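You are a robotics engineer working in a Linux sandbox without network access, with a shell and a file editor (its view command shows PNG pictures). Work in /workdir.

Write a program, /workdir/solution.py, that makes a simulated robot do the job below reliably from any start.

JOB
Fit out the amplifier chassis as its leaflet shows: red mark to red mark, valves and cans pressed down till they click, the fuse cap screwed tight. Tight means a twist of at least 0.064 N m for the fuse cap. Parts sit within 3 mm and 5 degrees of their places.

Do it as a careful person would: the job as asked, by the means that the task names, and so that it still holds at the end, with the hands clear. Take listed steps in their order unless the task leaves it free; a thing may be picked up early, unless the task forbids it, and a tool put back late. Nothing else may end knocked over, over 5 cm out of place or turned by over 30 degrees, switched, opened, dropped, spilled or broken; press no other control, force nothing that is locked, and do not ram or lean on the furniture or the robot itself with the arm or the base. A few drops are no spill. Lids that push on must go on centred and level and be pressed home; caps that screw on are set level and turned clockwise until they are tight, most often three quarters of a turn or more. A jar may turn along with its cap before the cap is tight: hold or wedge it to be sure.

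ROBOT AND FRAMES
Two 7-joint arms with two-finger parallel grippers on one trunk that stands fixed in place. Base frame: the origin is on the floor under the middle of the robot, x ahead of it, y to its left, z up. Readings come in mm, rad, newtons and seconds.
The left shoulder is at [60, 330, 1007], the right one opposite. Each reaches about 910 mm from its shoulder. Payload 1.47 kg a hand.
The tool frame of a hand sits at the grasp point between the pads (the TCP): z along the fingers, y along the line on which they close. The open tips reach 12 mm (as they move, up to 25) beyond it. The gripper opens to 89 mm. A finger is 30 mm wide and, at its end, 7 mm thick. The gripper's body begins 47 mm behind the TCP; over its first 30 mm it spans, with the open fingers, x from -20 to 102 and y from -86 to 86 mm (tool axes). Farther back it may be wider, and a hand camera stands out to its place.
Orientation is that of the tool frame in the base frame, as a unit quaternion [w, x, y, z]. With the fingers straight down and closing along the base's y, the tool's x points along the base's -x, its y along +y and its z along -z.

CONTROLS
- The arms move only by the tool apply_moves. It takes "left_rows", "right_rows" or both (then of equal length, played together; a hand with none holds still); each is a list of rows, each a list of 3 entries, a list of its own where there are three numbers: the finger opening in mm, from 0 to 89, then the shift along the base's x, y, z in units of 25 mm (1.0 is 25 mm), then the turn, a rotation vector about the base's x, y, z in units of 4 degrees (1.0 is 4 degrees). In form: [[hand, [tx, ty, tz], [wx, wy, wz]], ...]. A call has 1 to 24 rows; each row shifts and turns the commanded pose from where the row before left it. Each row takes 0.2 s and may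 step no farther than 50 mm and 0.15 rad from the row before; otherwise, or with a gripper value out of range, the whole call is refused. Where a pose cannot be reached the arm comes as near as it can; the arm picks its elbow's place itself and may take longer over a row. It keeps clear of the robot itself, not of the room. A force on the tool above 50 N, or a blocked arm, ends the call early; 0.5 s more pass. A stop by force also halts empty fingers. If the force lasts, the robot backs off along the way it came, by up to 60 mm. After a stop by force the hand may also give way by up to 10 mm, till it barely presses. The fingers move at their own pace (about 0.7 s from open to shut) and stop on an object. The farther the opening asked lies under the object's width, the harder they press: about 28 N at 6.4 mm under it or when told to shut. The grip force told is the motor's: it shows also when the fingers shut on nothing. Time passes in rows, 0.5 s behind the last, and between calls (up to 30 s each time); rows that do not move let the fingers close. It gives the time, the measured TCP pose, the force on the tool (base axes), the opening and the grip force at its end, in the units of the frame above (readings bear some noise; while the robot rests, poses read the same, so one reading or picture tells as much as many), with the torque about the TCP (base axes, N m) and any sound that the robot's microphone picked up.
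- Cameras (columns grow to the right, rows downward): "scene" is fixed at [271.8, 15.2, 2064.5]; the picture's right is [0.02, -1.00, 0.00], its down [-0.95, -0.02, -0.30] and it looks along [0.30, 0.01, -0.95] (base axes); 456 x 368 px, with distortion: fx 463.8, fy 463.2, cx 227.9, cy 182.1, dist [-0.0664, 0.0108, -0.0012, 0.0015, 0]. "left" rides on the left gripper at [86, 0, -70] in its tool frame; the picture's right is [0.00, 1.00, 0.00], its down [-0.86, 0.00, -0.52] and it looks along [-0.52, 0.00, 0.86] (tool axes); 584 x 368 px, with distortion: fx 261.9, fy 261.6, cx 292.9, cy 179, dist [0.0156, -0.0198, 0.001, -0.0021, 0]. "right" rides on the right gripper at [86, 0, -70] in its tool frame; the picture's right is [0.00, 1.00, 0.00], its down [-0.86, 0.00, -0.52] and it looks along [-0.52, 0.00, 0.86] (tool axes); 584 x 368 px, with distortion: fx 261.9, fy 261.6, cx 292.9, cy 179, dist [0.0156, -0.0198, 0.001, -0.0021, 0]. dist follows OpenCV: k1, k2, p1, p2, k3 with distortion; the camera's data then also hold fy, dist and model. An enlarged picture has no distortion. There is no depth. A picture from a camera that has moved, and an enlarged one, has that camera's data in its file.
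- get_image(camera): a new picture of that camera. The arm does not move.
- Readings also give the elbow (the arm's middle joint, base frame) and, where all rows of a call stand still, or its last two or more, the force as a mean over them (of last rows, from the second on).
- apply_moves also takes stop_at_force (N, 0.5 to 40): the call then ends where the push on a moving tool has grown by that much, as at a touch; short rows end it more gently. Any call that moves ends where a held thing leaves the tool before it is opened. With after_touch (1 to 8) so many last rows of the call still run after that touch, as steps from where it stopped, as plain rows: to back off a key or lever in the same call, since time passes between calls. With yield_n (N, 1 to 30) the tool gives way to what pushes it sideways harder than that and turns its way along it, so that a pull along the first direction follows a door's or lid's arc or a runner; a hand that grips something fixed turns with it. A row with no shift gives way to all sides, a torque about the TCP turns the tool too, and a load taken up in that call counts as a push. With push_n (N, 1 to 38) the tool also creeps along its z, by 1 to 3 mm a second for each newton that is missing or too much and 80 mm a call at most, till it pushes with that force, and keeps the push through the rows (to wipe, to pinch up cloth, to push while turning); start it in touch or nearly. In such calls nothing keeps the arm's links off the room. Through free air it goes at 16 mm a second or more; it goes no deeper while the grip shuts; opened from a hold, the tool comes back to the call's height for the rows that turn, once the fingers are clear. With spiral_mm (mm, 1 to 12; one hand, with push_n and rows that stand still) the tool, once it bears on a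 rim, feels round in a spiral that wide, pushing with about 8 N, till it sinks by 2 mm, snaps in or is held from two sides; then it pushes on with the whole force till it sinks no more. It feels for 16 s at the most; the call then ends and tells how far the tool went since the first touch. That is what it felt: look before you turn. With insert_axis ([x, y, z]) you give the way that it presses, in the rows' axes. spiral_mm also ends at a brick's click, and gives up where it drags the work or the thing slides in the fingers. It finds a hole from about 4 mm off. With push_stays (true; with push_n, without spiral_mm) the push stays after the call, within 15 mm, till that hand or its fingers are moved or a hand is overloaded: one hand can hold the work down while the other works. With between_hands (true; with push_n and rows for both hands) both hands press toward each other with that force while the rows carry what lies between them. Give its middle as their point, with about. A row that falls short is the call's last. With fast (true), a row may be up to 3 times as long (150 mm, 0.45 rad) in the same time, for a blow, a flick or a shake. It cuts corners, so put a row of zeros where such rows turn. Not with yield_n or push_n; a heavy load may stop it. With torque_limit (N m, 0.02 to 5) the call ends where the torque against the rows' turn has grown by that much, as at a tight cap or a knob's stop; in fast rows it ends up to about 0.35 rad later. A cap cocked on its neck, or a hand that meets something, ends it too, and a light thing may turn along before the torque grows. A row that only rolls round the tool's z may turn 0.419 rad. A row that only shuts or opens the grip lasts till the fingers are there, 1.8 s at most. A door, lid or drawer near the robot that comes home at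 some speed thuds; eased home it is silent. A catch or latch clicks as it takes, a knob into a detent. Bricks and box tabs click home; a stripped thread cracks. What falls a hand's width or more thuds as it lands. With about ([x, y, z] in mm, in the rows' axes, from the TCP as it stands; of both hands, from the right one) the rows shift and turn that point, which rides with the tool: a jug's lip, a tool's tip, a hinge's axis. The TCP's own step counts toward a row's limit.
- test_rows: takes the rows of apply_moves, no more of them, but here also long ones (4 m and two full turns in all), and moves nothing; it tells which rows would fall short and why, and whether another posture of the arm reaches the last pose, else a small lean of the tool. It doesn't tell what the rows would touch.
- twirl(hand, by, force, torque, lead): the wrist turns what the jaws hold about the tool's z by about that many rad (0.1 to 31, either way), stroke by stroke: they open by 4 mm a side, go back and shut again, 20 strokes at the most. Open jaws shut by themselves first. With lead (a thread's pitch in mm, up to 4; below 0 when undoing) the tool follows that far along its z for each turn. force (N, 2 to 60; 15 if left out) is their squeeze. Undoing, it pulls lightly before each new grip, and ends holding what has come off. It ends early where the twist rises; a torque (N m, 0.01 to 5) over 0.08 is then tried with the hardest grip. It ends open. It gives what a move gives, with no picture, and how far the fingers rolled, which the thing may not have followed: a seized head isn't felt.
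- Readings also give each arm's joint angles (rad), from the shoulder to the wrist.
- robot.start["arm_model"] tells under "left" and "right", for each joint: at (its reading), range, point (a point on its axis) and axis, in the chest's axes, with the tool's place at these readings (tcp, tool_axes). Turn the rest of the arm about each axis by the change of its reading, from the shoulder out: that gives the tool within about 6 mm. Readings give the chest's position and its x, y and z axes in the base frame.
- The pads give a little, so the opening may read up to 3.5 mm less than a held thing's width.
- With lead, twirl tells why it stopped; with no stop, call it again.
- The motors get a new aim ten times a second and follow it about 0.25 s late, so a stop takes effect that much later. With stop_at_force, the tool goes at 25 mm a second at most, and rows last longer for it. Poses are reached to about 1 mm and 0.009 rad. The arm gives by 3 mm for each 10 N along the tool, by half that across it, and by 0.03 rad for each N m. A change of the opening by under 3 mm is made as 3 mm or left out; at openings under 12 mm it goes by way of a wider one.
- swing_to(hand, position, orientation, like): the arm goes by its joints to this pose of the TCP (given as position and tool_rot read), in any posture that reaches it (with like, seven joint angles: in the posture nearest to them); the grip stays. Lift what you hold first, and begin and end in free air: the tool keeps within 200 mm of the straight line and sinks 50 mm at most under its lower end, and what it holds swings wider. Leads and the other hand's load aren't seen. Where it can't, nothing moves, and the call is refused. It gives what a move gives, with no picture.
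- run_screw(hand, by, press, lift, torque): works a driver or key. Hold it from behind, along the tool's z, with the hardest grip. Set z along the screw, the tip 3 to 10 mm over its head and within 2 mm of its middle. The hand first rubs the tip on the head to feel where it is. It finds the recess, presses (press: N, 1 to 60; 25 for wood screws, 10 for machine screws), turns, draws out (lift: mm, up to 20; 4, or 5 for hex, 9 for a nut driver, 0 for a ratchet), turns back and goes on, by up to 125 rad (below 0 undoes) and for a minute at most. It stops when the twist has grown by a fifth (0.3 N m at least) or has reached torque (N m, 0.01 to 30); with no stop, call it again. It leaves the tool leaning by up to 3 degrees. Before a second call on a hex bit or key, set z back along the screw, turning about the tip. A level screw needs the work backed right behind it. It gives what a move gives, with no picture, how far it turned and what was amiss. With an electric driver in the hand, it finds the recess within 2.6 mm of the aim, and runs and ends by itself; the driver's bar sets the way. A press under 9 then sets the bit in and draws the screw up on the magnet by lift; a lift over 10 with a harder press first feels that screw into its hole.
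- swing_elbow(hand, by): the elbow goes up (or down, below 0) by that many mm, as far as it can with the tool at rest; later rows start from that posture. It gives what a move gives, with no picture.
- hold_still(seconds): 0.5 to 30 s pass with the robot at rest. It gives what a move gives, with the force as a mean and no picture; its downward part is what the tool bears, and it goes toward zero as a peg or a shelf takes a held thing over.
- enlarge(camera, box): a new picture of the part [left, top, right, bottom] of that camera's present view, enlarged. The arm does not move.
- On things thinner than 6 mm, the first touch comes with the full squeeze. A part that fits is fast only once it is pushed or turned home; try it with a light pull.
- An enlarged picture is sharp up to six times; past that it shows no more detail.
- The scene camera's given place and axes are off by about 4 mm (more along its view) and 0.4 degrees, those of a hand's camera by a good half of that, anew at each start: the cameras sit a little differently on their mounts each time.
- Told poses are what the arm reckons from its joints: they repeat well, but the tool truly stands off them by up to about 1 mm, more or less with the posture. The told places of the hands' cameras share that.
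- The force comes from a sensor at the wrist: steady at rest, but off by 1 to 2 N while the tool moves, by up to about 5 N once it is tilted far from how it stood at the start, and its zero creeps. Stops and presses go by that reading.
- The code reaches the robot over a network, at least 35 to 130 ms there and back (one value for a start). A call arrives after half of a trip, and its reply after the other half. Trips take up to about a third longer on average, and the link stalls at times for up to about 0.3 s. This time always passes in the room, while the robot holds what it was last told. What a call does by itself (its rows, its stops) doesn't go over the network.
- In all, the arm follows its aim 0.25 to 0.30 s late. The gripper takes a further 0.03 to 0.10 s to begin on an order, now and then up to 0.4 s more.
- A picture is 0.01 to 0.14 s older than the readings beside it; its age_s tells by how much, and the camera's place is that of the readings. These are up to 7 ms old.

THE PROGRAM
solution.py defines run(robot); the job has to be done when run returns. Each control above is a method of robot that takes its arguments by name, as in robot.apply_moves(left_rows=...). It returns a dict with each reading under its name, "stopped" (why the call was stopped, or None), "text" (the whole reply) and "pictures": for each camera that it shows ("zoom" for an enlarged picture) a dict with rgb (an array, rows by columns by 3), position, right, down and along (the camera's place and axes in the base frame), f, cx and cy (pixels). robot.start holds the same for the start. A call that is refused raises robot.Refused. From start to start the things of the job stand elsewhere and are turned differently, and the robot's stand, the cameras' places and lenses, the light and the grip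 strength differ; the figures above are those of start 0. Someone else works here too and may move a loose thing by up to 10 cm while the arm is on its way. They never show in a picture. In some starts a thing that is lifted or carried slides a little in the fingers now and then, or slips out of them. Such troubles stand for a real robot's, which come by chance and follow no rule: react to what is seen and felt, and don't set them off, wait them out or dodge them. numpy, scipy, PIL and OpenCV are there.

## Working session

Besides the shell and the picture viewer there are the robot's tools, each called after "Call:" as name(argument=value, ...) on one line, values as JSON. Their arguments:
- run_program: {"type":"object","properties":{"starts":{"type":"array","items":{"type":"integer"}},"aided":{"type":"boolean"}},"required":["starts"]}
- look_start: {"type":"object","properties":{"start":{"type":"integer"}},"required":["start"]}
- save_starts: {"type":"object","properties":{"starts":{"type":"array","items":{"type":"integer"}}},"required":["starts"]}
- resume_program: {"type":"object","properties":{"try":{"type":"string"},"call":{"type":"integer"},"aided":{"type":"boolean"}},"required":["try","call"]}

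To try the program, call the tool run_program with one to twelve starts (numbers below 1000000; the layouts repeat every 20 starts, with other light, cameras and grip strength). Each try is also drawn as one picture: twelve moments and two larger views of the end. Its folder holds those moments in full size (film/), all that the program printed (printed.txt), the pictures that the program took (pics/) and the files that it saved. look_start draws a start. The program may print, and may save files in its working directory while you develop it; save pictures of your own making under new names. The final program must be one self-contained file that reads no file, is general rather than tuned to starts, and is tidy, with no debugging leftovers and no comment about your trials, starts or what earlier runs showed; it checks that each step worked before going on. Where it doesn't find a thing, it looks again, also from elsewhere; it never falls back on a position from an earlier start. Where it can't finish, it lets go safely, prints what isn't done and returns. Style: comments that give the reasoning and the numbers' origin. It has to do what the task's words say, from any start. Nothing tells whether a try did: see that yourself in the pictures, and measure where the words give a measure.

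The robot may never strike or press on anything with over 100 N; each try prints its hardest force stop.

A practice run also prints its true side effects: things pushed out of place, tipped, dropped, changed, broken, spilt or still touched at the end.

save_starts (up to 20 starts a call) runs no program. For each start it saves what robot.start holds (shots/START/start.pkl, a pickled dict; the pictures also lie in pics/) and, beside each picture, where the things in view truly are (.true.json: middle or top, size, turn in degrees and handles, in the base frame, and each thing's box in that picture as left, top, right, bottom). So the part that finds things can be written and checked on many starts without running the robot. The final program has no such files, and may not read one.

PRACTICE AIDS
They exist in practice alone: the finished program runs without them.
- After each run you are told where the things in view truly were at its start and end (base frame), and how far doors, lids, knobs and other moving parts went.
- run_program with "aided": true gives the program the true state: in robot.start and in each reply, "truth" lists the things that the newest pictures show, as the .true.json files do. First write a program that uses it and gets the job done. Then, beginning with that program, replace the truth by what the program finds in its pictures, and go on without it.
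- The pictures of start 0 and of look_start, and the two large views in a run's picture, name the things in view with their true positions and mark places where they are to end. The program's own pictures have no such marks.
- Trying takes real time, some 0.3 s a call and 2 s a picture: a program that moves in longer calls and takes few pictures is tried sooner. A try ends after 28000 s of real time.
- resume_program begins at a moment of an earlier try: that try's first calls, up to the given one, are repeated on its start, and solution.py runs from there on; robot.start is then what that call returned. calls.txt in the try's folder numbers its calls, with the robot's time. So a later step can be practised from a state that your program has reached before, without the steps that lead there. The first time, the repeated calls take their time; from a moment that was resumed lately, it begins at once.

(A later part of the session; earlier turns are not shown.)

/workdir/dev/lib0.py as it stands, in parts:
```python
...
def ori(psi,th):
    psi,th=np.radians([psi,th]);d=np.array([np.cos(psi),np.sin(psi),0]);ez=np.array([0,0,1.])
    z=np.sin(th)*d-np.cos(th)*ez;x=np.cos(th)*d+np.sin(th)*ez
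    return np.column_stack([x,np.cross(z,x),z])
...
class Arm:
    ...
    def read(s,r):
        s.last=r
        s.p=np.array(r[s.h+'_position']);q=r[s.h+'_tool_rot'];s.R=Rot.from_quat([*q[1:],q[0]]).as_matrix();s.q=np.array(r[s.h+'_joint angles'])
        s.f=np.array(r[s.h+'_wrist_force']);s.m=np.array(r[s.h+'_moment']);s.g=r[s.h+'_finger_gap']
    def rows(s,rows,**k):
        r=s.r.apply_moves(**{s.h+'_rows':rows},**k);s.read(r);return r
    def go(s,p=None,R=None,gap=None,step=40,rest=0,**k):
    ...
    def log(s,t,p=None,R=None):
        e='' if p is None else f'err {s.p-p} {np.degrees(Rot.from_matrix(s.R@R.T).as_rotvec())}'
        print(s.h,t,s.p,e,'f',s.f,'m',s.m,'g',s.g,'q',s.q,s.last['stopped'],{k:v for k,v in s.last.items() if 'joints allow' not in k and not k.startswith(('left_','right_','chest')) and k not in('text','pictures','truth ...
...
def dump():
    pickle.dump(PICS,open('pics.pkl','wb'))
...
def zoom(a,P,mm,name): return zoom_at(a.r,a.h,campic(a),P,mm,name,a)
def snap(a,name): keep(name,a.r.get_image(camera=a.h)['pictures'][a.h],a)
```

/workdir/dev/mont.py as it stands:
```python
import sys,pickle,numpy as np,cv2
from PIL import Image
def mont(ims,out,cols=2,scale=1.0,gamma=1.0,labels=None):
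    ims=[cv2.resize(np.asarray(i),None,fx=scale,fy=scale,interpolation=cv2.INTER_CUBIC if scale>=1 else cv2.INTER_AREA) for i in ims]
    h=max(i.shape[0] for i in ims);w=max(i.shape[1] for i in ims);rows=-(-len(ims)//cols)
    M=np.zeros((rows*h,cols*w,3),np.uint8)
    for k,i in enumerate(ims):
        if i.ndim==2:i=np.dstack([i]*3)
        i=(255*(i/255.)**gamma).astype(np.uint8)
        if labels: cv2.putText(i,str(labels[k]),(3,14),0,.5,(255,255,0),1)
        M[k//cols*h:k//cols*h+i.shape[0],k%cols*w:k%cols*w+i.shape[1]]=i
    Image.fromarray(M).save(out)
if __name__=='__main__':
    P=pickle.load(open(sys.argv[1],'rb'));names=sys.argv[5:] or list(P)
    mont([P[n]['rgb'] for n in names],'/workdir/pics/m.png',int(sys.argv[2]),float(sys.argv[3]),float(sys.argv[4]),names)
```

```bash
cd /workdir/dev; cat > meas.py <<'E'
import numpy as np,pickle,cv2,sys
from scipy.spatial.transform import Rotation as Rot
from scipy.optimize import least_squares
from mont import mont
np.set_printoptions(precision=2,suppress=True,linewidth=170)
P=pickle.load(open('/workdir/runs/006_start0/pics.pkl','rb'))
par={}
def add(**k): par.update(k)
for n,xy in dict(s0=(624,121),s1=(624,66),s2=(624,11),s3=(624,-44),h=(624,-96),r=(634,-149),p0=(716,21),p1=(716,-49),f=(608,-254),c=(608,-324),k0=(693,-269),k1=(693,-334),k2=(773,-239),k3=(773,-304),
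   v0=(608,321),v1=(608,261),v2=(608,201),v3=(678,321),vr=(683,206),vp0=(783,316),vp1=(763,241)).items(): par[n+'x'],par[n+'y']=xy
add(deck=793,mat=748,sR=14,sr=7.5,sz=803,pR=17.5,pr=11.5,pz=809,rR=17.5,rr=11.5,rz=809,hR=9,hz=811,nR=5.5,nr=4.4,nz=821,
    fR=9,fr=4.4,fz=763,uR=3.1,uz=779.5,cR=11.3,cz=774,kR=13.5,kr=5.7,kz=801,aR=13.5,az=758,bR=18,bz=763,rbR=15,rbz=780,pbR=16,pbz=780)
for h in 'LR':
    for k in range(6): par[h+str(k)]=0
try: par.update(pickle.load(open('par.pkl','rb')))
except: pass
# primitives: (kind, radius, z[, z1]); top=full circle, near=near half, far=far half, side=silhouette
def prims(n):
    if n[0]=='s': return [('top','sR','sz'),('top','sr','sz'),('near','sR','deck'),('side','sR','deck','sz')]
    if n[0]=='p': return [('top','pR','pz'),('near','pR','deck'),('side','pR','deck','pz')]
    if n=='r': return [('top','rR','rz'),('near','rR','deck'),('side','rR','deck','rz')]
    if n=='h': return [('top','nR','nz'),('near','hR','hz'),('near','hR','deck'),('side','hR','deck','hz'),('side','nR','hz','nz')]
    if n=='f': return [('top','fR','fz'),('near','fR','mat'),('side','fR','mat','fz'),('side','uR','fz','uz'),('far','uR','uz')]
    if n=='c': return [('top','cR','cz'),('near','cR','mat'),('side','cR','mat','cz')]
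    if n[0]=='k': return [('top','kR','kz'),('top','kr','kz'),('side','kR','mat','kz')]
    if n=='vr': return [('near','bR','mat'),('near','bR','bz'),('side','bR','mat','bz'),('side','rbR','bz','rbz')]
    if n[:2]=='vp': return [('near','bR','mat'),('near','bR','bz'),('side','bR','mat','bz'),('side','pbR','bz','pbz')]
    return [('near','aR','mat'),('near','aR','az'),('side','aR','mat','az')]
def cam(name,p):
    pic=P[name];h=name[0];C=np.column_stack([pic['right'],pic['down'],pic['along']])
    pos=pic['position']+C@[p[h+'0'],p[h+'1'],p[h+'2']];C=C@Rot.from_rotvec(np.radians([p[h+'3'],p[h+'4'],p[h+'5']])).as_matrix()
    t=name.split('_')[0]
    return pos+[p.get(t+'dx',0),p.get(t+'dy',0),p.get(t+'dz',0)],C,pic
def project(c,X):
    d=(X-c[0])@c[1];return d[:,:2]/d[:,2:]*c[2]['f']+[c[2]['cx'],c[2]['cy']]
def pts(n,pr,c,p):
    o=np.array([p[n+'x'],p[n+'y']]);v=c[0][:2]-o;D=np.linalg.norm(v);a0=np.arctan2(v[1],v[0]);r=p[pr[1]];half=np.arccos(min(r/D,1))
    if pr[0]=='side':
        z=p[pr[2]]+(p[pr[3]]-p[pr[2]])*np.tile(np.linspace(.15,.85,8),2);a=a0+np.repeat([half,-half],8);T=np.tile([0,0,1.],(16,1))
    else:
        a=np.linspace(0,2*np.pi,48,endpoint=False) if pr[0]=='top' else a0+np.linspace(-.85,.85,24)*half if pr[0]=='near' else a0+np.pi+np.linspace(-1.2,1.2,12)
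        z=np.full(len(a),p[pr[2]]);T=np.stack([-np.sin(a),np.cos(a),0*a],1)
    return np.stack([o[0]+r*np.cos(a),o[1]+r*np.sin(a),z],1),T,D/r
IM={}
def measure(name,uv,N,w):
    if name not in IM: IM[name]=cv2.GaussianBlur(np.sqrt(P[name]['rgb'].astype(np.float32)+4)*16,(0,0),1.0)
    s=np.arange(-w,w+.01,.5);Q=(uv[:,None]+N[:,None]*s[None,:,None]).astype(np.float32)
    pr=cv2.remap(IM[name],Q[...,0],Q[...,1],cv2.INTER_LINEAR,borderMode=cv2.BORDER_REPLICATE)
    g=np.linalg.norm(pr[:,2:]-pr[:,:-2],axis=2);s=s[1:-1];k=np.argmax((g*np.exp(-.5*(s/w*1.2)**2))[:,1:-1],1)+1;i=np.arange(len(k))
    a,b,c=g[i,k-1],g[i,k],g[i,k+1];o=s[k]+.5*np.clip(.5*(a-c)/np.minimum(a-2*b+c,-1e-6),-1,1)
    return o,b
names=[n for n in P if '_' in n]
if __name__=='__main__':
  for wmm,free in eval(sys.argv[1]):
    if free=='post':
        for n in names:
            for k in 'xyz': par.setdefault(n.split('_')[0]+'d'+k,0)
    obs=[]
    for name in names:
        n=name.split('_')[1];c=cam(name,par)
        for pr in prims(n):
            X,T,Dr=pts(n,pr,c,par)
            if pr[0]!='top' and Dr<3:continue
            uv=project(c,X);t=project(c,X+T*.1)-uv;t/=np.linalg.norm(t,axis=1)[:,None];N=t[:,::-1]*[1,-1]
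            sc=c[2]['f']/((X[0]-c[0])@c[1][:,2]);o,g=measure(name,uv,N,max(2.5,wmm*sc));ok=(g>3)&(uv>3).all(1)&(uv<[580,364]).all(1)
            obs.append((name,n,pr,uv+N*o[:,None],N,ok,sc))
    keys=[k for k in par if free!='xy' or k[-1] in'xy'];x0=np.array([par[k] for k in keys],float)
    def res(x):
        p=dict(par);p.update(zip(keys,x));out=[];cs={n:cam(n,p) for n in names}
        for name,n,pr,q,N,ok,sc in obs:
            out.append((((project(cs[name],pts(n,pr,cs[name],p)[0])-q)*N).sum(1)/sc)[ok])
        out.append(np.array([p[k]*1.5 for k in keys if k[0] in'LR' and k[2:3]=='d']+[p[k]*.1 for k in keys if k[0] in 'LR' and len(k)==2]))
        return np.concatenate(out+[(x-x0)*.02])
    r=least_squares(res,x0,loss='cauchy',f_scale=wmm/4,max_nfev=6);par.update(zip(keys,r.x));print(wmm,np.median(abs(r.fun)),flush=True)
  pickle.dump(par,open('par.pkl','wb'));print(' '.join(f'{k}={v:.2f}' for k,v in par.items()))
  ims=[];sel=sys.argv[2:]
  for name in sel:
    im=(255*(P[name]['rgb']/255)**.7).astype(np.uint8);n=name.split('_')[1];c=cam(name,par)
    for pr in prims(n):
        for u in project(c,pts(n,pr,c,par)[0]): cv2.circle(im,tuple(np.round(u*8).astype(int)),8,(0,255,0),-1,cv2.LINE_AA,3)
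    ims.append(im[:,110:474])
  if ims: mont(ims,'/workdir/pics/m.png',5,1,1,sel)
E
python3 -c "
from meas import *
print(names)"; time python3 meas.py "[(4,'xy'),(3,'all'),(2,'all')]" Rb_s3 Rb_h Rb_r Rb_p1 Ra_f Ra_c Ra_k0 Lf_v0 Lf_vr Lf_vp1 Rf_s3 Rf_h La_p0 Re_f Ld_v1
```

```text
['Ra_f', 'Ra_c', 'Ra_k0', 'Ra_k1', 'Ra_k2', 'Ra_k3', 'Rb_s0', 'Rb_s1', 'Rb_s2', 'Rb_s3', 'Rb_h', 'Rb_r', 'Rb_p0', 'Rb_p1', 'Rc_s0', 'Rc_s1', 'Rc_s2', 'Rc_s3', 'Rc_h', 'Rc_p0', 'Rc_p1', 'Rd_f', 'Rd_c', 'Rd_k0', 'Rd_k1', 'Rd_k2', 'Rd_k3', 'Re_f', 'Re_c', 'Re_k0', 'Re_k1', 'Re_k2', 'Re_k3', 'Rf_s0', 'Rf_s1', 'Rf_s2', 'Rf_s3', 'Rf_h', 'Rf_r', 'Rf_p0', 'Rf_p1', 'Rg_s2', 'Rg_s3', 'Rg_h', 'Rg_r', 'Rg_p0', 'Rg_p1', 'La_s0', 'La_s1', 'La_s2', 'La_s3', 'La_h', 'La_r', 'La_p0', 'La_p1', 'Lb_s0', 'Lb_s1', 'Lb_s2', 'Lb_s3', 'Lb_p0', 'Lb_p1', 'Lc_s1', 'Lc_s2', 'Lc_s3', 'Lc_h', 'Lc_r', 'Lc_p0', 'Lc_p1', 'Ld_v0', 'Ld_v1', 'Ld_v2', 'Ld_v3', 'Ld_vr', 'Ld_vp0', 'Ld_vp1', 'Le_v0', 'Le_v1', 'Le_v2', 'Le_v3', 'Le_vr', 'Le_vp0', 'Le_vp1', 'Lf_v0', 'Lf_v1', 'Lf_v2', 'Lf_v3', 'Lf_vr', 'Lf_vp0', 'Lf_vp1']
4 1.362114816518077
3 0.4536489761702872
2 0.2050806199179096
s0x=621.11 s0y=117.84 s1x=627.85 s1y=65.83 s2x=627.90 s2y=10.53 s3x=628.13 s3y=-44.80 hx=623.64 hy=-96.95 rx=635.26 ry=-150.11 p0x=718.11 p0y=19.61 p1x=717.89 p1y=-48.87 fx=608.37 fy=-255.10 cx=608.77 cy=-325.36 k0x=693.79 k0y=-269.71 k1x=694.23 k1y=-335.09 k2x=773.89 k2y=-239.25 k3x=774.17 k3y=-304.44 v0x=607.44 v0y=321.18 v1x=607.17 v1y=260.94 v2x=607.01 v2y=200.68 v3x=677.63 v3y=320.95 vrx=682.31 vry=205.16 vp0x=783.22 vp0y=315.47 vp1x=762.91 vp1y=240.23 deck=796.51 mat=746.74 sR=13.82 sr=6.80 sz=804.85 pR=17.53 pr=11.50 pz=809.73 rR=15.67 rr=11.50 rz=808.89 hR=9.94 hz=812.37 nR=3.91 nr=4.40 nz=819.33 fR=9.03 fr=4.40 fz=758.54 uR=2.70 uz=778.58 cR=11.30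 cz=772.78 kR=13.40 kr=5.88 kz=799.64 aR=13.03 az=756.60 bR=18.05 bz=764.50 rbR=14.97 rbz=780.00 pbR=15.73 pbz=780.00 L0=2.14 L1=0.03 L2=1.42 L3=-0.18 L4=0.05 L5=0.09 R0=-2.32 R1=0.55 R2=4.85 R3=-0.11 R4=0.27 R5=-0.05
real	0m23.922s
user	0m25.358s
sys	0m0.591s
```

View /workdir/pics/m.png

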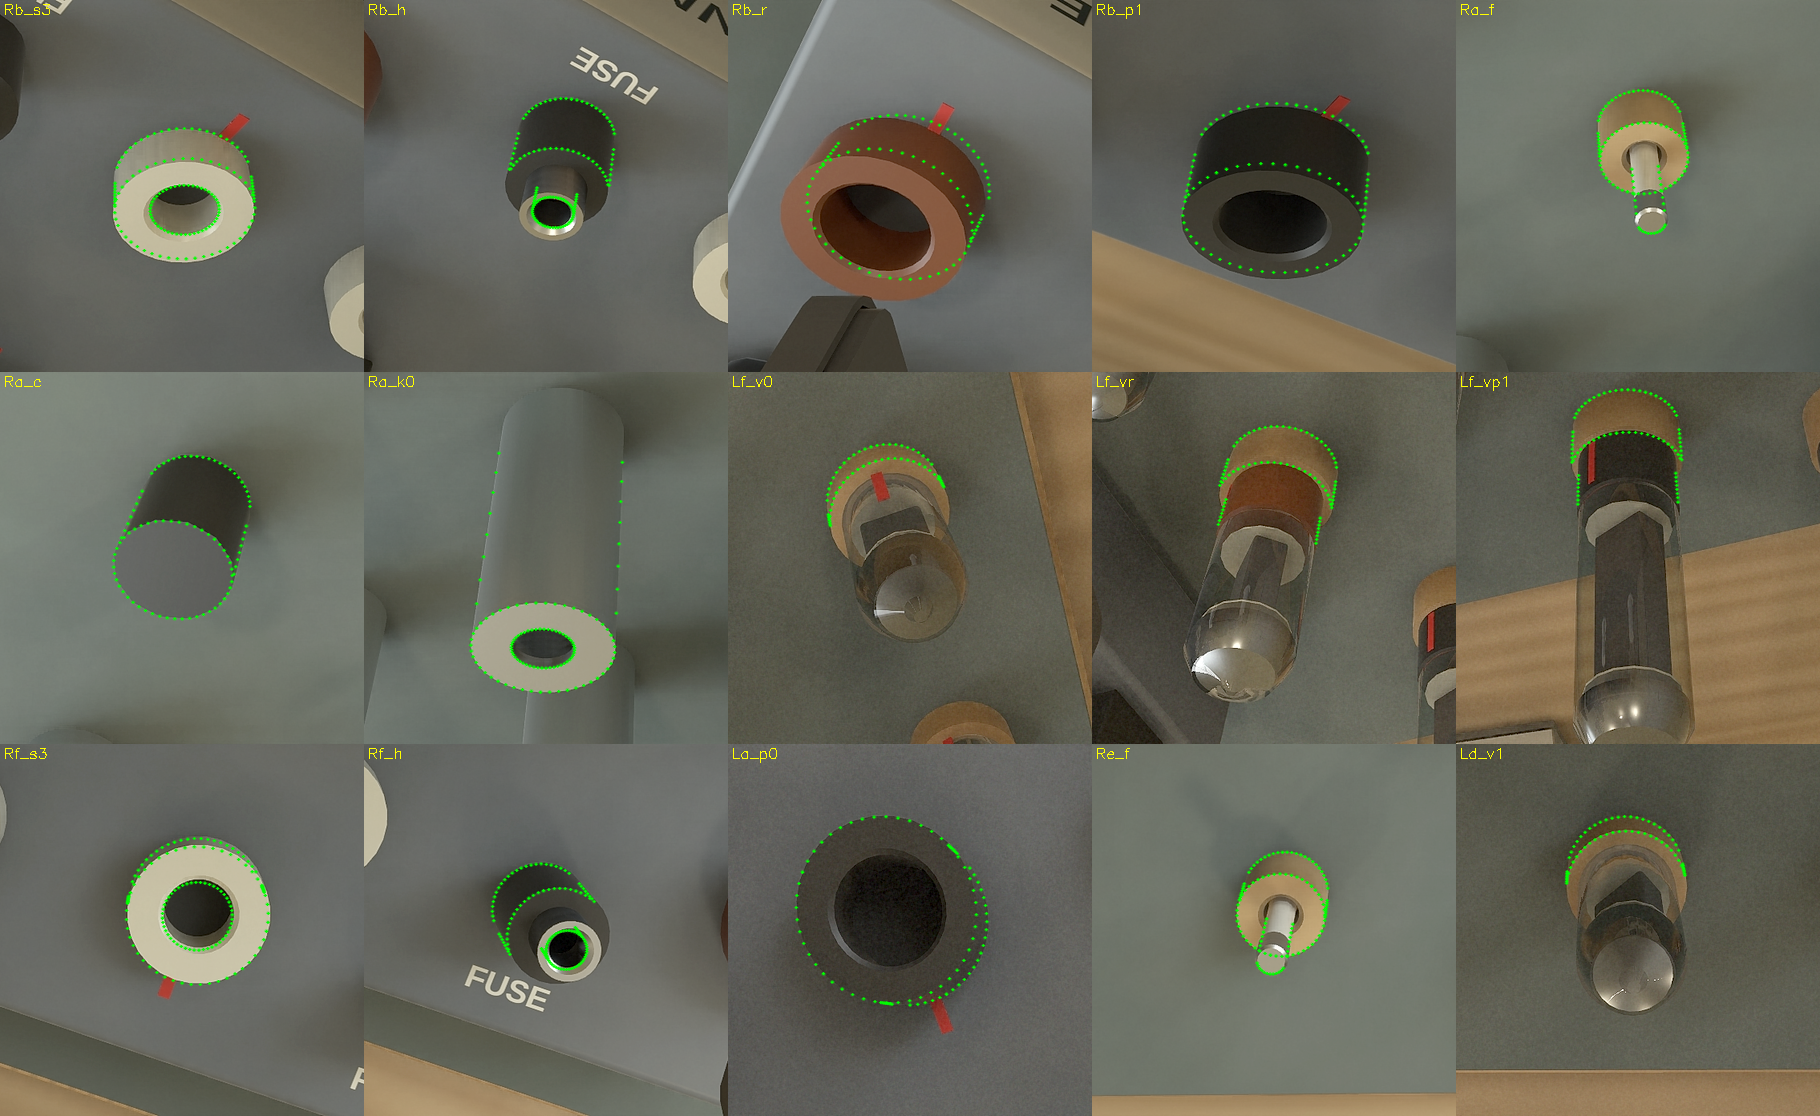

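```bash
cd /workdir/dev; python3 -c "
import pickle
p=pickle.load(open('par.pkl','rb'))
p.update(s0x=628,s0y=121,rx=633,ry=-154,rR=17.5,rz=811,pz=811,sz=805.5,sr=7.8,nR=6,nz=822.5,hR=9.5,hx=623,hy=-97,uR=3.1)
pickle.dump(p,open('par.pkl','wb'))"
python3 meas.py "[(2.5,'xy'),(1.5,'all'),(1,'post'),(.6,'all'),(.4,'all')]" Rb_s3 Rb_h Rb_r Rb_p1 Ra_f  La_s0 Rf_s3 Rf_h La_r Re_f
```

```text
2.5 0.25198819460641875
1.5 0.18039111353748508
1 0.06721962795090337
0.6 0.059595783253529544
0.4 0.06377265981308748
s0x=627.73 s0y=121.22 s1x=627.99 s1y=65.82 s2x=628.19 s2y=10.59 s3x=628.44 s3y=-44.69 hx=623.71 hy=-97.05 rx=633.07 ry=-154.37 p0x=718.50 p0y=20.01 p1x=718.84 p1y=-48.29 fx=608.55 fy=-255.21 cx=608.92 cy=-325.49 k0x=693.93 k0y=-269.91 k1x=694.22 k1y=-335.10 k2x=773.98 k2y=-239.49 k3x=774.25 k3y=-304.66 v0x=607.21 v0y=320.88 v1x=607.43 v1y=260.65 v2x=607.70 v2y=200.42 v3x=677.45 v3y=321.17 vrx=682.96 vry=205.69 vp0x=782.99 vp0y=316.60 vp1x=763.28 vp1y=241.16 deck=796.72 mat=746.95 sR=13.83 sr=6.80 sz=805.66 pR=17.52 pr=11.50 pz=810.72 rR=16.81 rr=11.50 rz=810.06 hR=9.94 hz=812.57 nR=5.94 nr=4.40 nz=820.83 fR=9.03 fr=4.40 fz=758.97 uR=3.27 uz=655.22 cR=11.27 cz=773.10 kR=13.43 kr=5.90 kz=800.12 aR=13.03 az=756.97 bR=18.11 bz=764.78 rbR=14.88 rbz=776.19 pbR=15.89 pbz=784.63 L0=1.52 L1=1.15 L2=1.12 L3=0.04 L4=0.18 L5=-0.29 R0=-2.48 R1=0.77 R2=4.35 R3=-0.08 R4=0.28 R5=-0.03 Radx=0.29 Rady=-0.01 Radz=0.02 Rbdx=-0.00 Rbdy=0.35 Rbdz=-0.19 Rcdx=-0.45 Rcdy=0.13 Rcdz=-0.02 Rddx=-0.06 Rddy=-0.03 Rddz=-0.08 Redx=0.12 Redy=-0.20 Redz=-0.37 Rfdx=-0.07 Rfdy=0.08 Rfdz=0.09 Rgdx=0.28 Rgdy=-0.07 Rgdz=0.05 Ladx=0.92 Lady=-0.13 Ladz=-0.01 Lbdx=0.40 Lbdy=-0.06 Lbdz=-0.07 Lcdx=0.99 Lcdy=-0.65 Lcdz=0.03 Lddx=-0.16 Lddy=0.20 Lddz=-0.06 Ledx=0.67 Ledy=-0.04 Ledz=0.03 Lfdx=0.03 Lfdy=0.02 Lfdz=0.12
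```

View /workdir/pics/m.png

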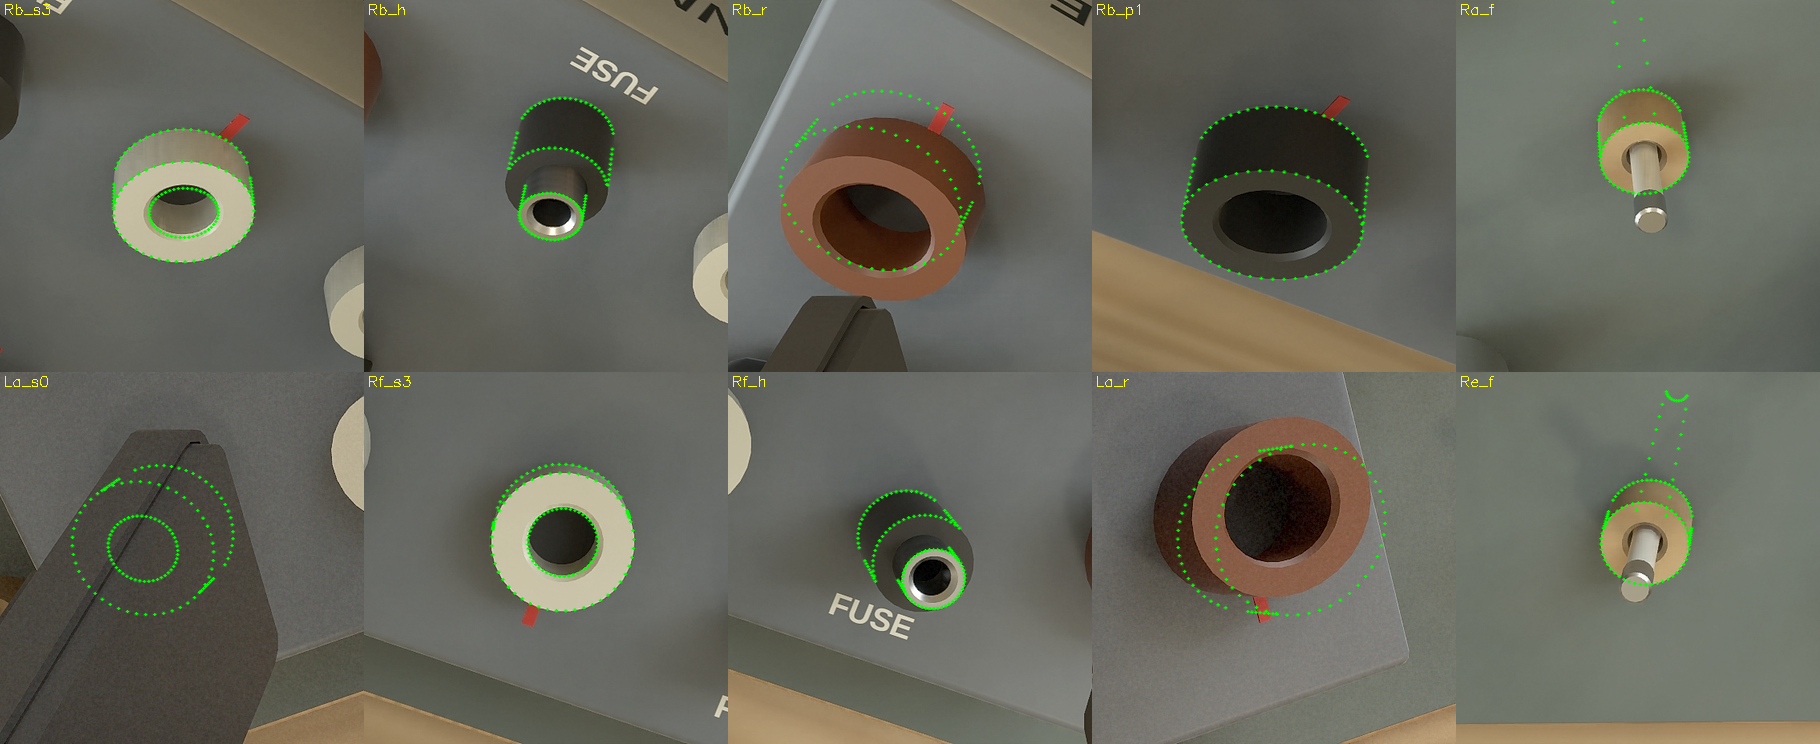

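```bash
cd /workdir/dev; python3 -c "
import pickle
p=pickle.load(open('par.pkl','rb'))
p.update(rx=638.5,ry=-150,rR=17.5,rz=810.8,uR=3.1,uz=778.5)
pickle.dump(p,open('par.pkl','wb'))"
python3 meas.py "[(2,'xy'),(1,'all'),(.5,'all')]" Rb_r La_r Rf_r Rg_r Lc_r | tail -1 | cut -c1-760
```

```text
s0x=627.51 s0y=121.37 s1x=627.71 s1y=65.87 s2x=627.86 s2y=10.52 s3x=628.06 s3y=-44.88 hx=623.17 hy=-97.29 rx=638.45 ry=-151.60 p0x=718.39 p0y=19.85 p1x=718.66 p1y=-48.59 fx=610.27 fy=-253.52 cx=610.56 cy=-324.09 k0x=695.98 k0y=-268.38 k1x=696.20 k1y=-333.83 k2x=776.37 k2y=-237.93 k3x=776.58 k3y=-303.36 v0x=607.14 v0y=321.06 v1x=607.30 v1y=260.53 v2x=607.50 v2y=200.02 v3x=677.70 v3y=321.27 vrx=683.12 vry=205.25 vp0x=783.72 vp0y=316.58 vp1x=763.86 vp1y=240.80 deck=795.46 mat=745.23 sR=13.87 sr=6.82 sz=804.41 pR=17.56 pr=11.50 pz=809.48 rR=17.54 rr=11.50 rz=809.59 hR=10.00 hz=811.51 nR=6.05 nr=4.40 nz=819.66 fR=9.07 fr=4.40 fz=757.28 uR=2.83 uz=776.98 cR=11.32 cz=771.45 kR=13.48 kr=5.92 kz=798.62 aR=13.08 az=755.31 bR=18.19 bz=763.25 rbR=14.96 rbz=776.2
```

```bash
cd /workdir/dev; cat >> lib0.py <<'E'
def flip(a,p,R):
    """turn the way that brings joint 7 toward 0"""
    psi=np.degrees(np.arctan2(a.R[1,0],a.R[0,0]));sg=-np.sign(a.q[6])*(1 if a.h=='left' else -1)
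    a.go((a.p+p)/2,ori(psi+sg*90,0));a.go(p,R)
def grip(a,gap):
    a.gap=gap;r=a.rows([[gap,[0,0,0],[0,0,0]]]);a.log('grip %.0f force %.1f'%(gap,r[a.h+'_finger_force']))
def down(a,dz,F,step=2,**k):
    n=int(np.ceil(dz/step));r=a.rows([[a.gap,[0,0,-dz/n/25],[0,0,0]]]*n,stop_at_force=F,**k);a.log('down %g F%g'%(dz,F));return r
def settle(a,p,R,n=2):
    for i in range(n): a.go(p,R)
CH=np.array([678,-14.])
SOCK=dict(s0=CH+[-50,135],s1=CH+[-50,80],s2=CH+[-50,25],s3=CH+[-50,-30],h=CH+[-55,-82],r=CH+[-40,-136],p0=CH+[40,34],p1=CH+[40,-34])
E
cat > e4.py <<'E'
def run(robot):
    L=Arm(robot,'left');Rt=Arm(robot,'right')
    flip(L,np.array([520,360,1000]),ori(0,10));flip(Rt,np.array([520,-360,1000]),ori(0,10))
    a=Rt;R=ori(0,0)
    a.go([608,-254,830],R,gap=30);a.go([608,-254,796],R);a.go([608,-254,796],R);snap(a,'f0');zoom(a,[608,-254,770],70,'f0z')
    grip(a,0);zoom(a,[608,-254,770],70,'f1z')
    a.go([608,-254,880],R,step=15);a.go([*SOCK['h'],880],R);a.go([*SOCK['h'],876],R);zoom(a,[*SOCK['h'],830],70,'f2z');snap(a,'f2')
    down(a,28,3);zoom(a,[*SOCK['h'],830],70,'f3z')
    grip(a,20);zoom(a,[*SOCK['h'],830],70,'f4z')
    a.go(a.p+[0,0,40],gap=45)
    a.go([608,-324,880],R);a.go([608,-324,782],R);a.go([608,-324,782],R);grip(a,0);zoom(a,[608,-324,762],70,'c0z')
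    a.go([608,-324,880],R,step=15);a.go([*SOCK['h'],880],R);a.go([*SOCK['h'],868],R);zoom(a,[*SOCK['h'],835],70,'c1z')
    down(a,24,5);zoom(a,[*SOCK['h'],835],70,'c2z')
    r=robot.twirl(hand='right',by=12,force=20,torque=0.1,lead=1.0);a.read(r);a.log('twirl');print(r['text']);zoom(a,[*SOCK['h'],835],70,'c3z')
    a.go(a.p+[0,0,50],gap=45)
    a.go([520,-360,1000])
    a=L
    for n,xy,yaw,zg,s,zs,w,psi in [('pa',(763,241),-65,830,'p1',812-766,32,-5),('pb',(783,316),-120,830,'p0',812-766,32,-30),('r',(683,206),-45,815,'r',812-766,30,5),('s',(608,201),-125,798,'s3',807-758,21,-35)]:
        R=ori(psi,22);R2=ori(psi-90-yaw,22)
        a.go([*xy,940],R,gap=w+20);a.go([*xy,zg],R,step=20);a.go([*xy,zg],R);grip(a,0);snap(a,n+'0')
        a.go([*xy,zg+20],R,step=8);a.go([*xy,960],R);a.go([*SOCK[s],960],R2);a.go([*SOCK[s],zg+zs+18],R2,step=20);a.go([*SOCK[s],zg+zs+18],R2);zoom(a,[*SOCK[s],825],90,n+'1z');snap(a,n+'1')
        down(a,24,4);down(a,10,12,1);down(a,10,15,1);zoom(a,[*SOCK[s],825],90,n+'2z')
        grip(a,w+14);a.go([*SOCK[s],960])
    dump()
E
cat lib0.py e4.py > ../solution.py
```

```text
(no output)
```

Call:
run_program(starts=[0])

```text
start 0: the program ran to its end; ended at 191 s after 108 calls; force stops 0; side effects: none; picture: runs/007_start0/film.png
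truly, at the start (base frame, mm): fuse middle [608.0, -254.0, 764.0], turned -90.0 degrees; small valve middle [608.0, 321.0, 779.0], turned -90.0 degrees; small valve middle [608.0, 261.0, 779.0], turned -50.0 degrees; small valve middle [608.0, 201.0, 779.0], turned -125.0 degrees; small valve middle [678.0, 321.0, 779.0], turned -75.0 degrees; screening can middle [773.0, -239.0, 774.0], turned -90.0 degrees; screening can middle [773.0, -304.0, 774.0], turned -90.0 degrees; screening can middle [693.0, -269.0, 774.0], turned -90.0 degrees; screening can middle [693.0, -334.0, 774.0], turned -90.0 degrees; power valve middle [783.0, 316.0, 803.0], turned -120.0 degrees; power valve middle [763.0, 241.0, 803.0], turned -65.0 degrees; rectifier valve middle [683.0, 206.0, 792.0], turned -45.0 degrees; fuse cap middle [608.0, -324.0, 761.0], turned -90.0 degrees
truly, at the end (base frame, mm): small valve middle [608.0, 321.0, 779.0], turned -90.0 degrees; small valve middle [608.0, 261.0, 779.0], turned -50.0 degrees; small valve middle [630.0, -40.0, 832.0], turned -90.0 degrees; small valve middle [678.0, 321.0, 779.0], turned -75.0 degrees; screening can middle [773.0, -239.0, 774.0], turned -90.0 degrees; screening can middle [773.0, -304.0, 774.0], turned -90.0 degrees; screening can middle [693.0, -269.0, 774.0], turned -90.0 degrees; screening can middle [693.0, -334.0, 774.0], turned -90.0 degrees; power valve middle [720.0, 20.0, 857.0], turned -90.0 degrees; power valve middle [719.0, -49.0, 857.0], turned -90.0 degrees; rectifier valve middle [638.0, -151.0, 846.0], turned -87.0 degrees; fuse cap middle [623.0, -96.0, 828.0], turned -47.0 degrees; amplifier chassis middle [678.0, -14.0, 803.0], turned -90.0 degrees; amplifier board middle [698.0, -14.0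, 751.0], turned -90.0 degrees; amplifier leaflet middle [1017.0, -74.0, 873.0], turned -95.0 degrees
}
left grip 0 force 27.5 [607.5 201.3 797.9]  f [1.4 0.5 1. ] m [-0.05  0.24 -0.06] g 20.7 q [-0.04  0.41  0.27  2.2   0.23  0.19 -0.64] None {'clock': 171.3}
left go [607.9 200.6 818.3] err [-0.1 -0.4  0.3] [ 0.16  0.18 -0.31] f [1.3 0.5 0.5] m [-0.06  0.22 -0.04] g 20.7 q [-0.05  0.37  0.27  2.19  0.23  0.26 -0.64] None {'clock': 172.7}
left go [608.6 201.  960.4] err [0.6 0.  0.4] [-0.34  0.12  0.31] f [1.4 0.6 1. ] m [-0.06  0.25 -0.06] g 20.7 q [-0.07  0.1   0.26  2.07  0.22  0.63 -0.57] None {'clock': 174.3}
left go [629.1 -43.6 959. ] err [ 1.1  0.4 -1. ] [ 0.32 -0.15  0.18] f [1.6 0.3 0.5] m [-0.04  0.25  0.  ] g 20.7 q [ 0.52  0.52  0.16  1.47 -0.41  0.89  0.87] None {'clock': 176.4}
left go [627. -45. 865.] err [-1. -1.  0.] [-0.16 -0.01 -0.38] f [ 1.1 -0.1  0.6] m [0.01 0.2  0.02] g 20.7 q [ 0.53  0.62  0.12  1.59 -0.47  0.67  0.95] None {'clock': 178.0}
left go [628.1 -43.5 864.8] err [ 0.1  0.5 -0.2] [-0.13 -0.01  0.09] f [1.3 0.4 0.4] m [-0.05  0.23  0.  ] g 20.7 q [ 0.54  0.62  0.12  1.58 -0.47  0.68  0.95] None {'clock': 178.9}
left down 24 F4 [627.4 -44.5 854.5]  f [ 1.6 -0.2  0.8] m [-0.03  0.23  0.01] g 20.7 q [ 0.54  0.63  0.11  1.59 -0.47  0.65  0.96] stopped in row 7 (left hand): the force on the tool changed by as much as was asked; the commanded pose now lies on the row's line, as far along as the tool got {'clock': 181.3, 'stopped in row 7 (left hand)': "the force on the tool changed by as much as was asked; the commanded pose now lies on the row's line, as far along as the tool got"}
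left down 10 F12 [627.6 -44.  852.8]  f [ 0.8 -0.1  2.1] m [-0.02  0.26  0.01] g 20.7 q [ 0.54  0.64  0.11  1.59 -0.47  0.65  0.96] stopped in row 10 (left hand): the force on the tool changed by as much as was asked; the commanded pose now lies on the row's line, as far along as the tool got {'clock': 184.2, 'stopped in row 10 (left hand)': "the force on the tool changed by as much as was asked; the commanded pose now lies on the row's line, as far along as the tool got"}
left down 10 F15 [627.7 -44.1 850.5]  f [-3.2  2.8 12.4] m [0.01 0.45 0.  ] g 20.7 q [ 0.54  0.64  0.11  1.59 -0.48  0.64  0.97] None {'clock': 186.9}
left grip 35 force 0.1 [627.6 -44.  850.4]  f [1.6 0.3 0.8] m [-0.04  0.28  0.  ] g 34.7 q [ 0.54  0.64  0.1   1.59 -0.48  0.65  0.97] None {'clock': 188.5}
left go [628.8 -43.4 950.5] err [ 0.8  0.6 -9.5] [0.09 0.11 0.13] f [1.4 0.4 0.6] m [-0.06  0.23 -0.01] g 34.7 q [ 0.53  0.52  0.15  1.49 -0.4   0.86  0.87] None {'clock': 190.6}
```

```bash
cd /workdir; cat > dev/pl.sh <<'E'
#!/bin/bash
sed -E "s/, 'stopped in row[^}]*//; s/stopped in row ([0-9]+) \([a-z]* hand\): the force on the tool changed[^{]*/STOP\1 /; s/ q \[[^]]*\]//; s/ +/ /g; s/\[ /[/g; s/'clock': //; s/None //" "$1"
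E
chmod +x dev/pl.sh; dev/pl.sh runs/007_start0/printed.txt | grep -v -E "^(left|right)_|^chest" | awk '/ go /{l=$0;next}{if(l)print l;l="";print}' | cut -c1-420; python3 dev/mont.py runs/007_start0/pics.pkl 4 0.78 0.7 f0 f1z f2z f3z f4z c1z c2z c3z pa1 pa1z pa2z pb2z r1z r2z s1z s2z
```

```text
right go [606.9 -253.5 795.1] err [-1.1 0.5 -0.9] [-0.11 -0.11 -0.11] f [-0.5 0.1 -0.1] m [-0.02 -0.08 0. ] g 30.0 {16.2}
right grip 0 force 27.0 [607. -253.5 795.3] f [-0.4 0.2 -0.1] m [-0.02 -0.07 0. ] g 6.4 {17.7}
right go [622.6 -95.9 875. ] err [-0.4 0.1 -1. ] [0.11 0.34 0.34] f [-0.4 0.1 0.1] m [-0.02 -0.06 -0.01] g 6.4 {22.0}
right down 28 F3 [623.5 -95.7 867.8] f [-0.8 0. 1.1] m [-0.05 -0.04 -0.01] g 5.9 STOP7 {24.2}
right grip 20 force 0.1 [623.5 -95.7 867.6] f [-0.4 0.2 0. ] m [-0.03 -0.05 -0.01] g 19.9 {25.4}
right go [607.5 -323.8 781.6] err [-0.5 0.2 -0.4] [0.11 0.23 -0.23] f [-0.5 0.3 0.1] m [-0.05 -0.09 0. ] g 44.8 {30.9}
right grip 0 force 28.3 [607.4 -323.7 781.4] f [-0.5 0.3 0. ] m [-0.05 -0.08 0. ] g 22.7 {32.2}
right go [622.4 -95.2 867.1] err [-0.6 0.8 -0.9] [0. 0.11 -0.23] f [-0.2 0. -0.2] m [-0.01 -0.03 0. ] g 22.7 {37.3}
right down 24 F5 [623. -95. 854.6] f [-0.5 0. 0.6] m [-0.04 -0.04 0. ] g 22.7 STOP9 {39.7}
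right twirl [622.8 -96.5 852. ] f [-0.5 0.4 -0.3] m [-0.06 -0.07 0. ] g 34.7 {79.2, 'fingers rolled': 12.008, 'strokes': 5}
clock: 79.2
fingers rolled: 12.008
strokes: 5
left go [762.5 241.1 829.7] err [-0.5 0.1 -0.3] [0.23 0.18 -0.33] f [1.3 0. 0.2] m [-0.01 0.2 0.01] g 52.1 {89.3}
left grip 0 force 28.2 [762.5 240.9 829.9] f [1.5 -0.5 0.5] m [-0.03 0.22 -0.01] g 30.8 {90.6}
left go [717.5 -47.7 894.8] err [-0.5 0.3 0.8] [-0.18 -0.04 -0.14] f [1.2 0.5 0.4] m [-0.05 0.21 -0.05] g 30.8 {99.5}
left down 24 F4 [717.3 -48. 888.2] f [1.4 0.1 0.7] m [-0.01 0.22 -0.04] g 30.8 STOP5 {101.4}
left down 10 F12 [717.5 -47.8 886.1] f [-1.6 2.2 8.3] m [0.06 0.4 -0.05] g 30.8 {104.1}
left down 10 F15 [717.9 -48.1 883. ] f [-2.3 2.1 14.8] m [0.09 0.44 -0.04] g 30.8 {106.9}
left grip 46 force 0.1 [718. -48.2 882.9] f [1.2 0.4 0.9] m [-0.04 0.2 -0.04] g 45.6 {108.9}
left go [782.8 315.7 829.7] err [-0.2 -0.3 -0.3] [0.07 0.01 -0.1 ] f [1.1 0.5 0.8] m [-0.05 0.19 -0.03] g 51.5 {117.1}
left grip 0 force 28.2 [782.9 315.7 829.9] f [1.1 0.5 0.7] m [0. 0.18 -0.03] g 30.8 {118.4}
left go [717.6 19.9 894.9] err [-0.4 -0.1 0.9] [-0.32 0.44 -0.18] f [1.2 0.5 -0.4] m [-0.09 0.18 -0.01] g 30.8 {127.2}
left down 24 F4 [718.2 19.9 887.5] f [1.3 -0.3 0.7] m [-0.04 0.16 0.01] g 30.8 STOP7 {129.5}
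left down 10 F12 [718.3 20. 884.6] f [-1.6 1. 8. ] m [0.04 0.4 0.01] g 30.8 {132.2}
left down 10 F15 [719.5 19.9 883.2] f [-2.5 2.2 16.2] m [0.11 0.46 0. ] g 30.8 {134.8}
left grip 46 force 0.1 [719.5 20. 883.1] f [1.1 0.3 0.4] m [-0.05 0.16 0. ] g 45.6 {136.9}
left go [683.4 205.6 815.4] err [0.4 -0.4 0.4] [-0.03 -0.17 0.02] f [1.3 0.2 0.6] m [-0.02 0.21 0.01] g 49.6 {144.7}
left grip 0 force 27.8 [683.4 206. 815.4] f [1.3 0.1 0.2] m [-0.02 0.17 0.02] g 28.8 {145.7}
left go [638.7 -149.8 879.1] err [0.7 0.2 0.1] [0.48 0.09 -0.21] f [1.2 0.3 0.6] m [-0.02 0.21 -0.05] g 28.8 {153.8}
left down 24 F4 [638.1 -151.1 873.9] f [1.4 -0.4 1.5] m [-0.08 0.21 -0.05] g 28.8 STOP6 {155.8}
left down 10 F12 [638.2 -150.8 871.1] f [-0.8 0.5 8.8] m [-0.01 0.36 -0.06] g 28.8 {158.5}
left down 10 F15 [638.3 -150.9 869.4] f [-4.4 3.7 17.6] m [0.16 0.55 -0.06] g 28.8 {161.2}
left grip 44 force 0.1 [638.3 -150.8 869.3] f [1.5 0.4 1.2] m [-0.02 0.26 -0.06] g 43.7 {163.2}
left go [607.6 201.2 797.9] err [-0.4 0.2 -0.1] [0.23 -0.43 0.21] f [1.4 0.5 1.1] m [-0.04 0.24 -0.06] g 40.3 {170.2}
left grip 0 force 27.5 [607.5 201.3 797.9] f [1.4 0.5 1. ] m [-0.05 0.24 -0.06] g 20.7 {171.3}
left go [628.1 -43.5 864.8] err [0.1 0.5 -0.2] [-0.13 -0.01 0.09] f [1.3 0.4 0.4] m [-0.05 0.23 0. ] g 20.7 {178.9}
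left down 24 F4 [627.4 -44.5 854.5] f [1.6 -0.2 0.8] m [-0.03 0.23 0.01] g 20.7 STOP7 {181.3}
left down 10 F12 [627.6 -44. 852.8] f [0.8 -0.1 2.1] m [-0.02 0.26 0.01] g 20.7 STOP10 {184.2}
left down 10 F15 [627.7 -44.1 850.5] f [-3.2 2.8 12.4] m [0.01 0.45 0. ] g 20.7 {186.9}
left grip 35 force 0.1 [627.6 -44. 850.4] f [1.6 0.3 0.8] m [-0.04 0.28 0. ] g 34.7 {188.5}
```

View /workdir/pics/m.png

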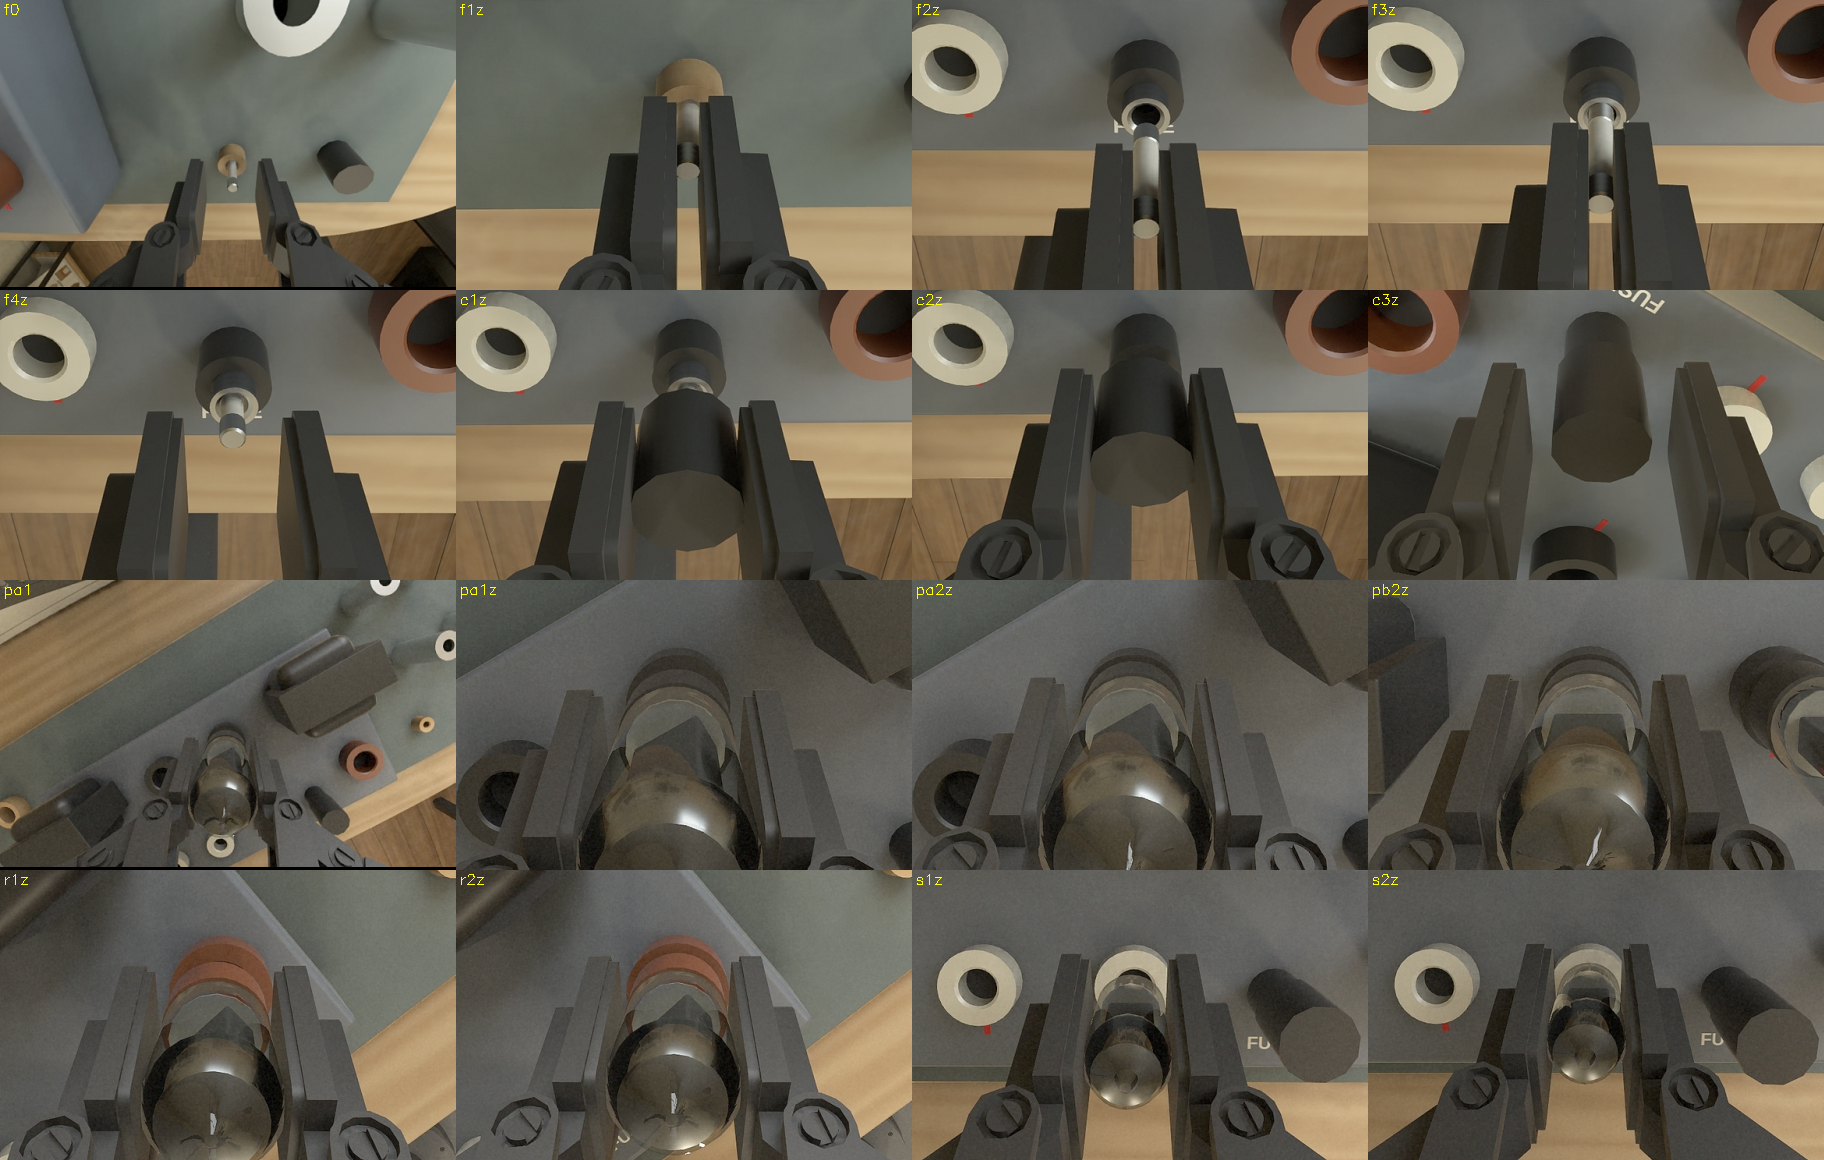

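```bash
cd /workdir; sed -n 28,62p runs/007_start0/calls.txt | tr '\n' ';'; cd dev; cat > e5.py <<'E'
def run(robot):
    a=Arm(robot,'left');a.gap=0;a.log('start')
    p=a.p.copy()
    down(a,24,4)
    for i in range(9):
        r=a.rows([[0,[0,0,-1/25],[0,0,0]]]*2+[[0,[0,0,0],[0,0,0]]]*2);a.log('step')
        if a.f[2]>36:break
    print(r['text'])
    zoom(a,[*SOCK['p1'],825],90,'z')
    grip(a,46);a.go([*SOCK['p1'],950]);robot.get_image(camera='scene')
    dump()
E
cat lib0.py e5.py > ../solution.py
```

```text
28 36.5 s apply_moves;29 37.3 s apply_moves;30 37.4 s enlarge;31 39.7 s apply_moves;32 39.8 s enlarge;33 79.2 s twirl;34 79.3 s enlarge;35 80.4 s apply_moves;36 82.9 s apply_moves;37 85.7 s apply_moves;38 88.4 s apply_moves;39 89.3 s apply_moves;40 90.6 s apply_moves;41 90.7 s get_image;42 92.0 s apply_moves;43 94.0 s apply_moves;44 96.3 s apply_moves;45 98.6 s apply_moves;46 99.5 s apply_moves;47 99.6 s enlarge;48 99.7 s get_image;49 101.4 s apply_moves;50 104.1 s apply_moves;51 106.9 s apply_moves;52 107.0 s enlarge;53 108.9 s apply_moves;54 110.8 s apply_moves;55 114.3 s apply_moves;56 116.2 s apply_moves;57 117.1 s apply_moves;58 118.4 s apply_moves;59 118.5 s get_image;60 119.7 s apply_moves;61 121.0 s apply_moves;62 124.1 s apply_moves;
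```

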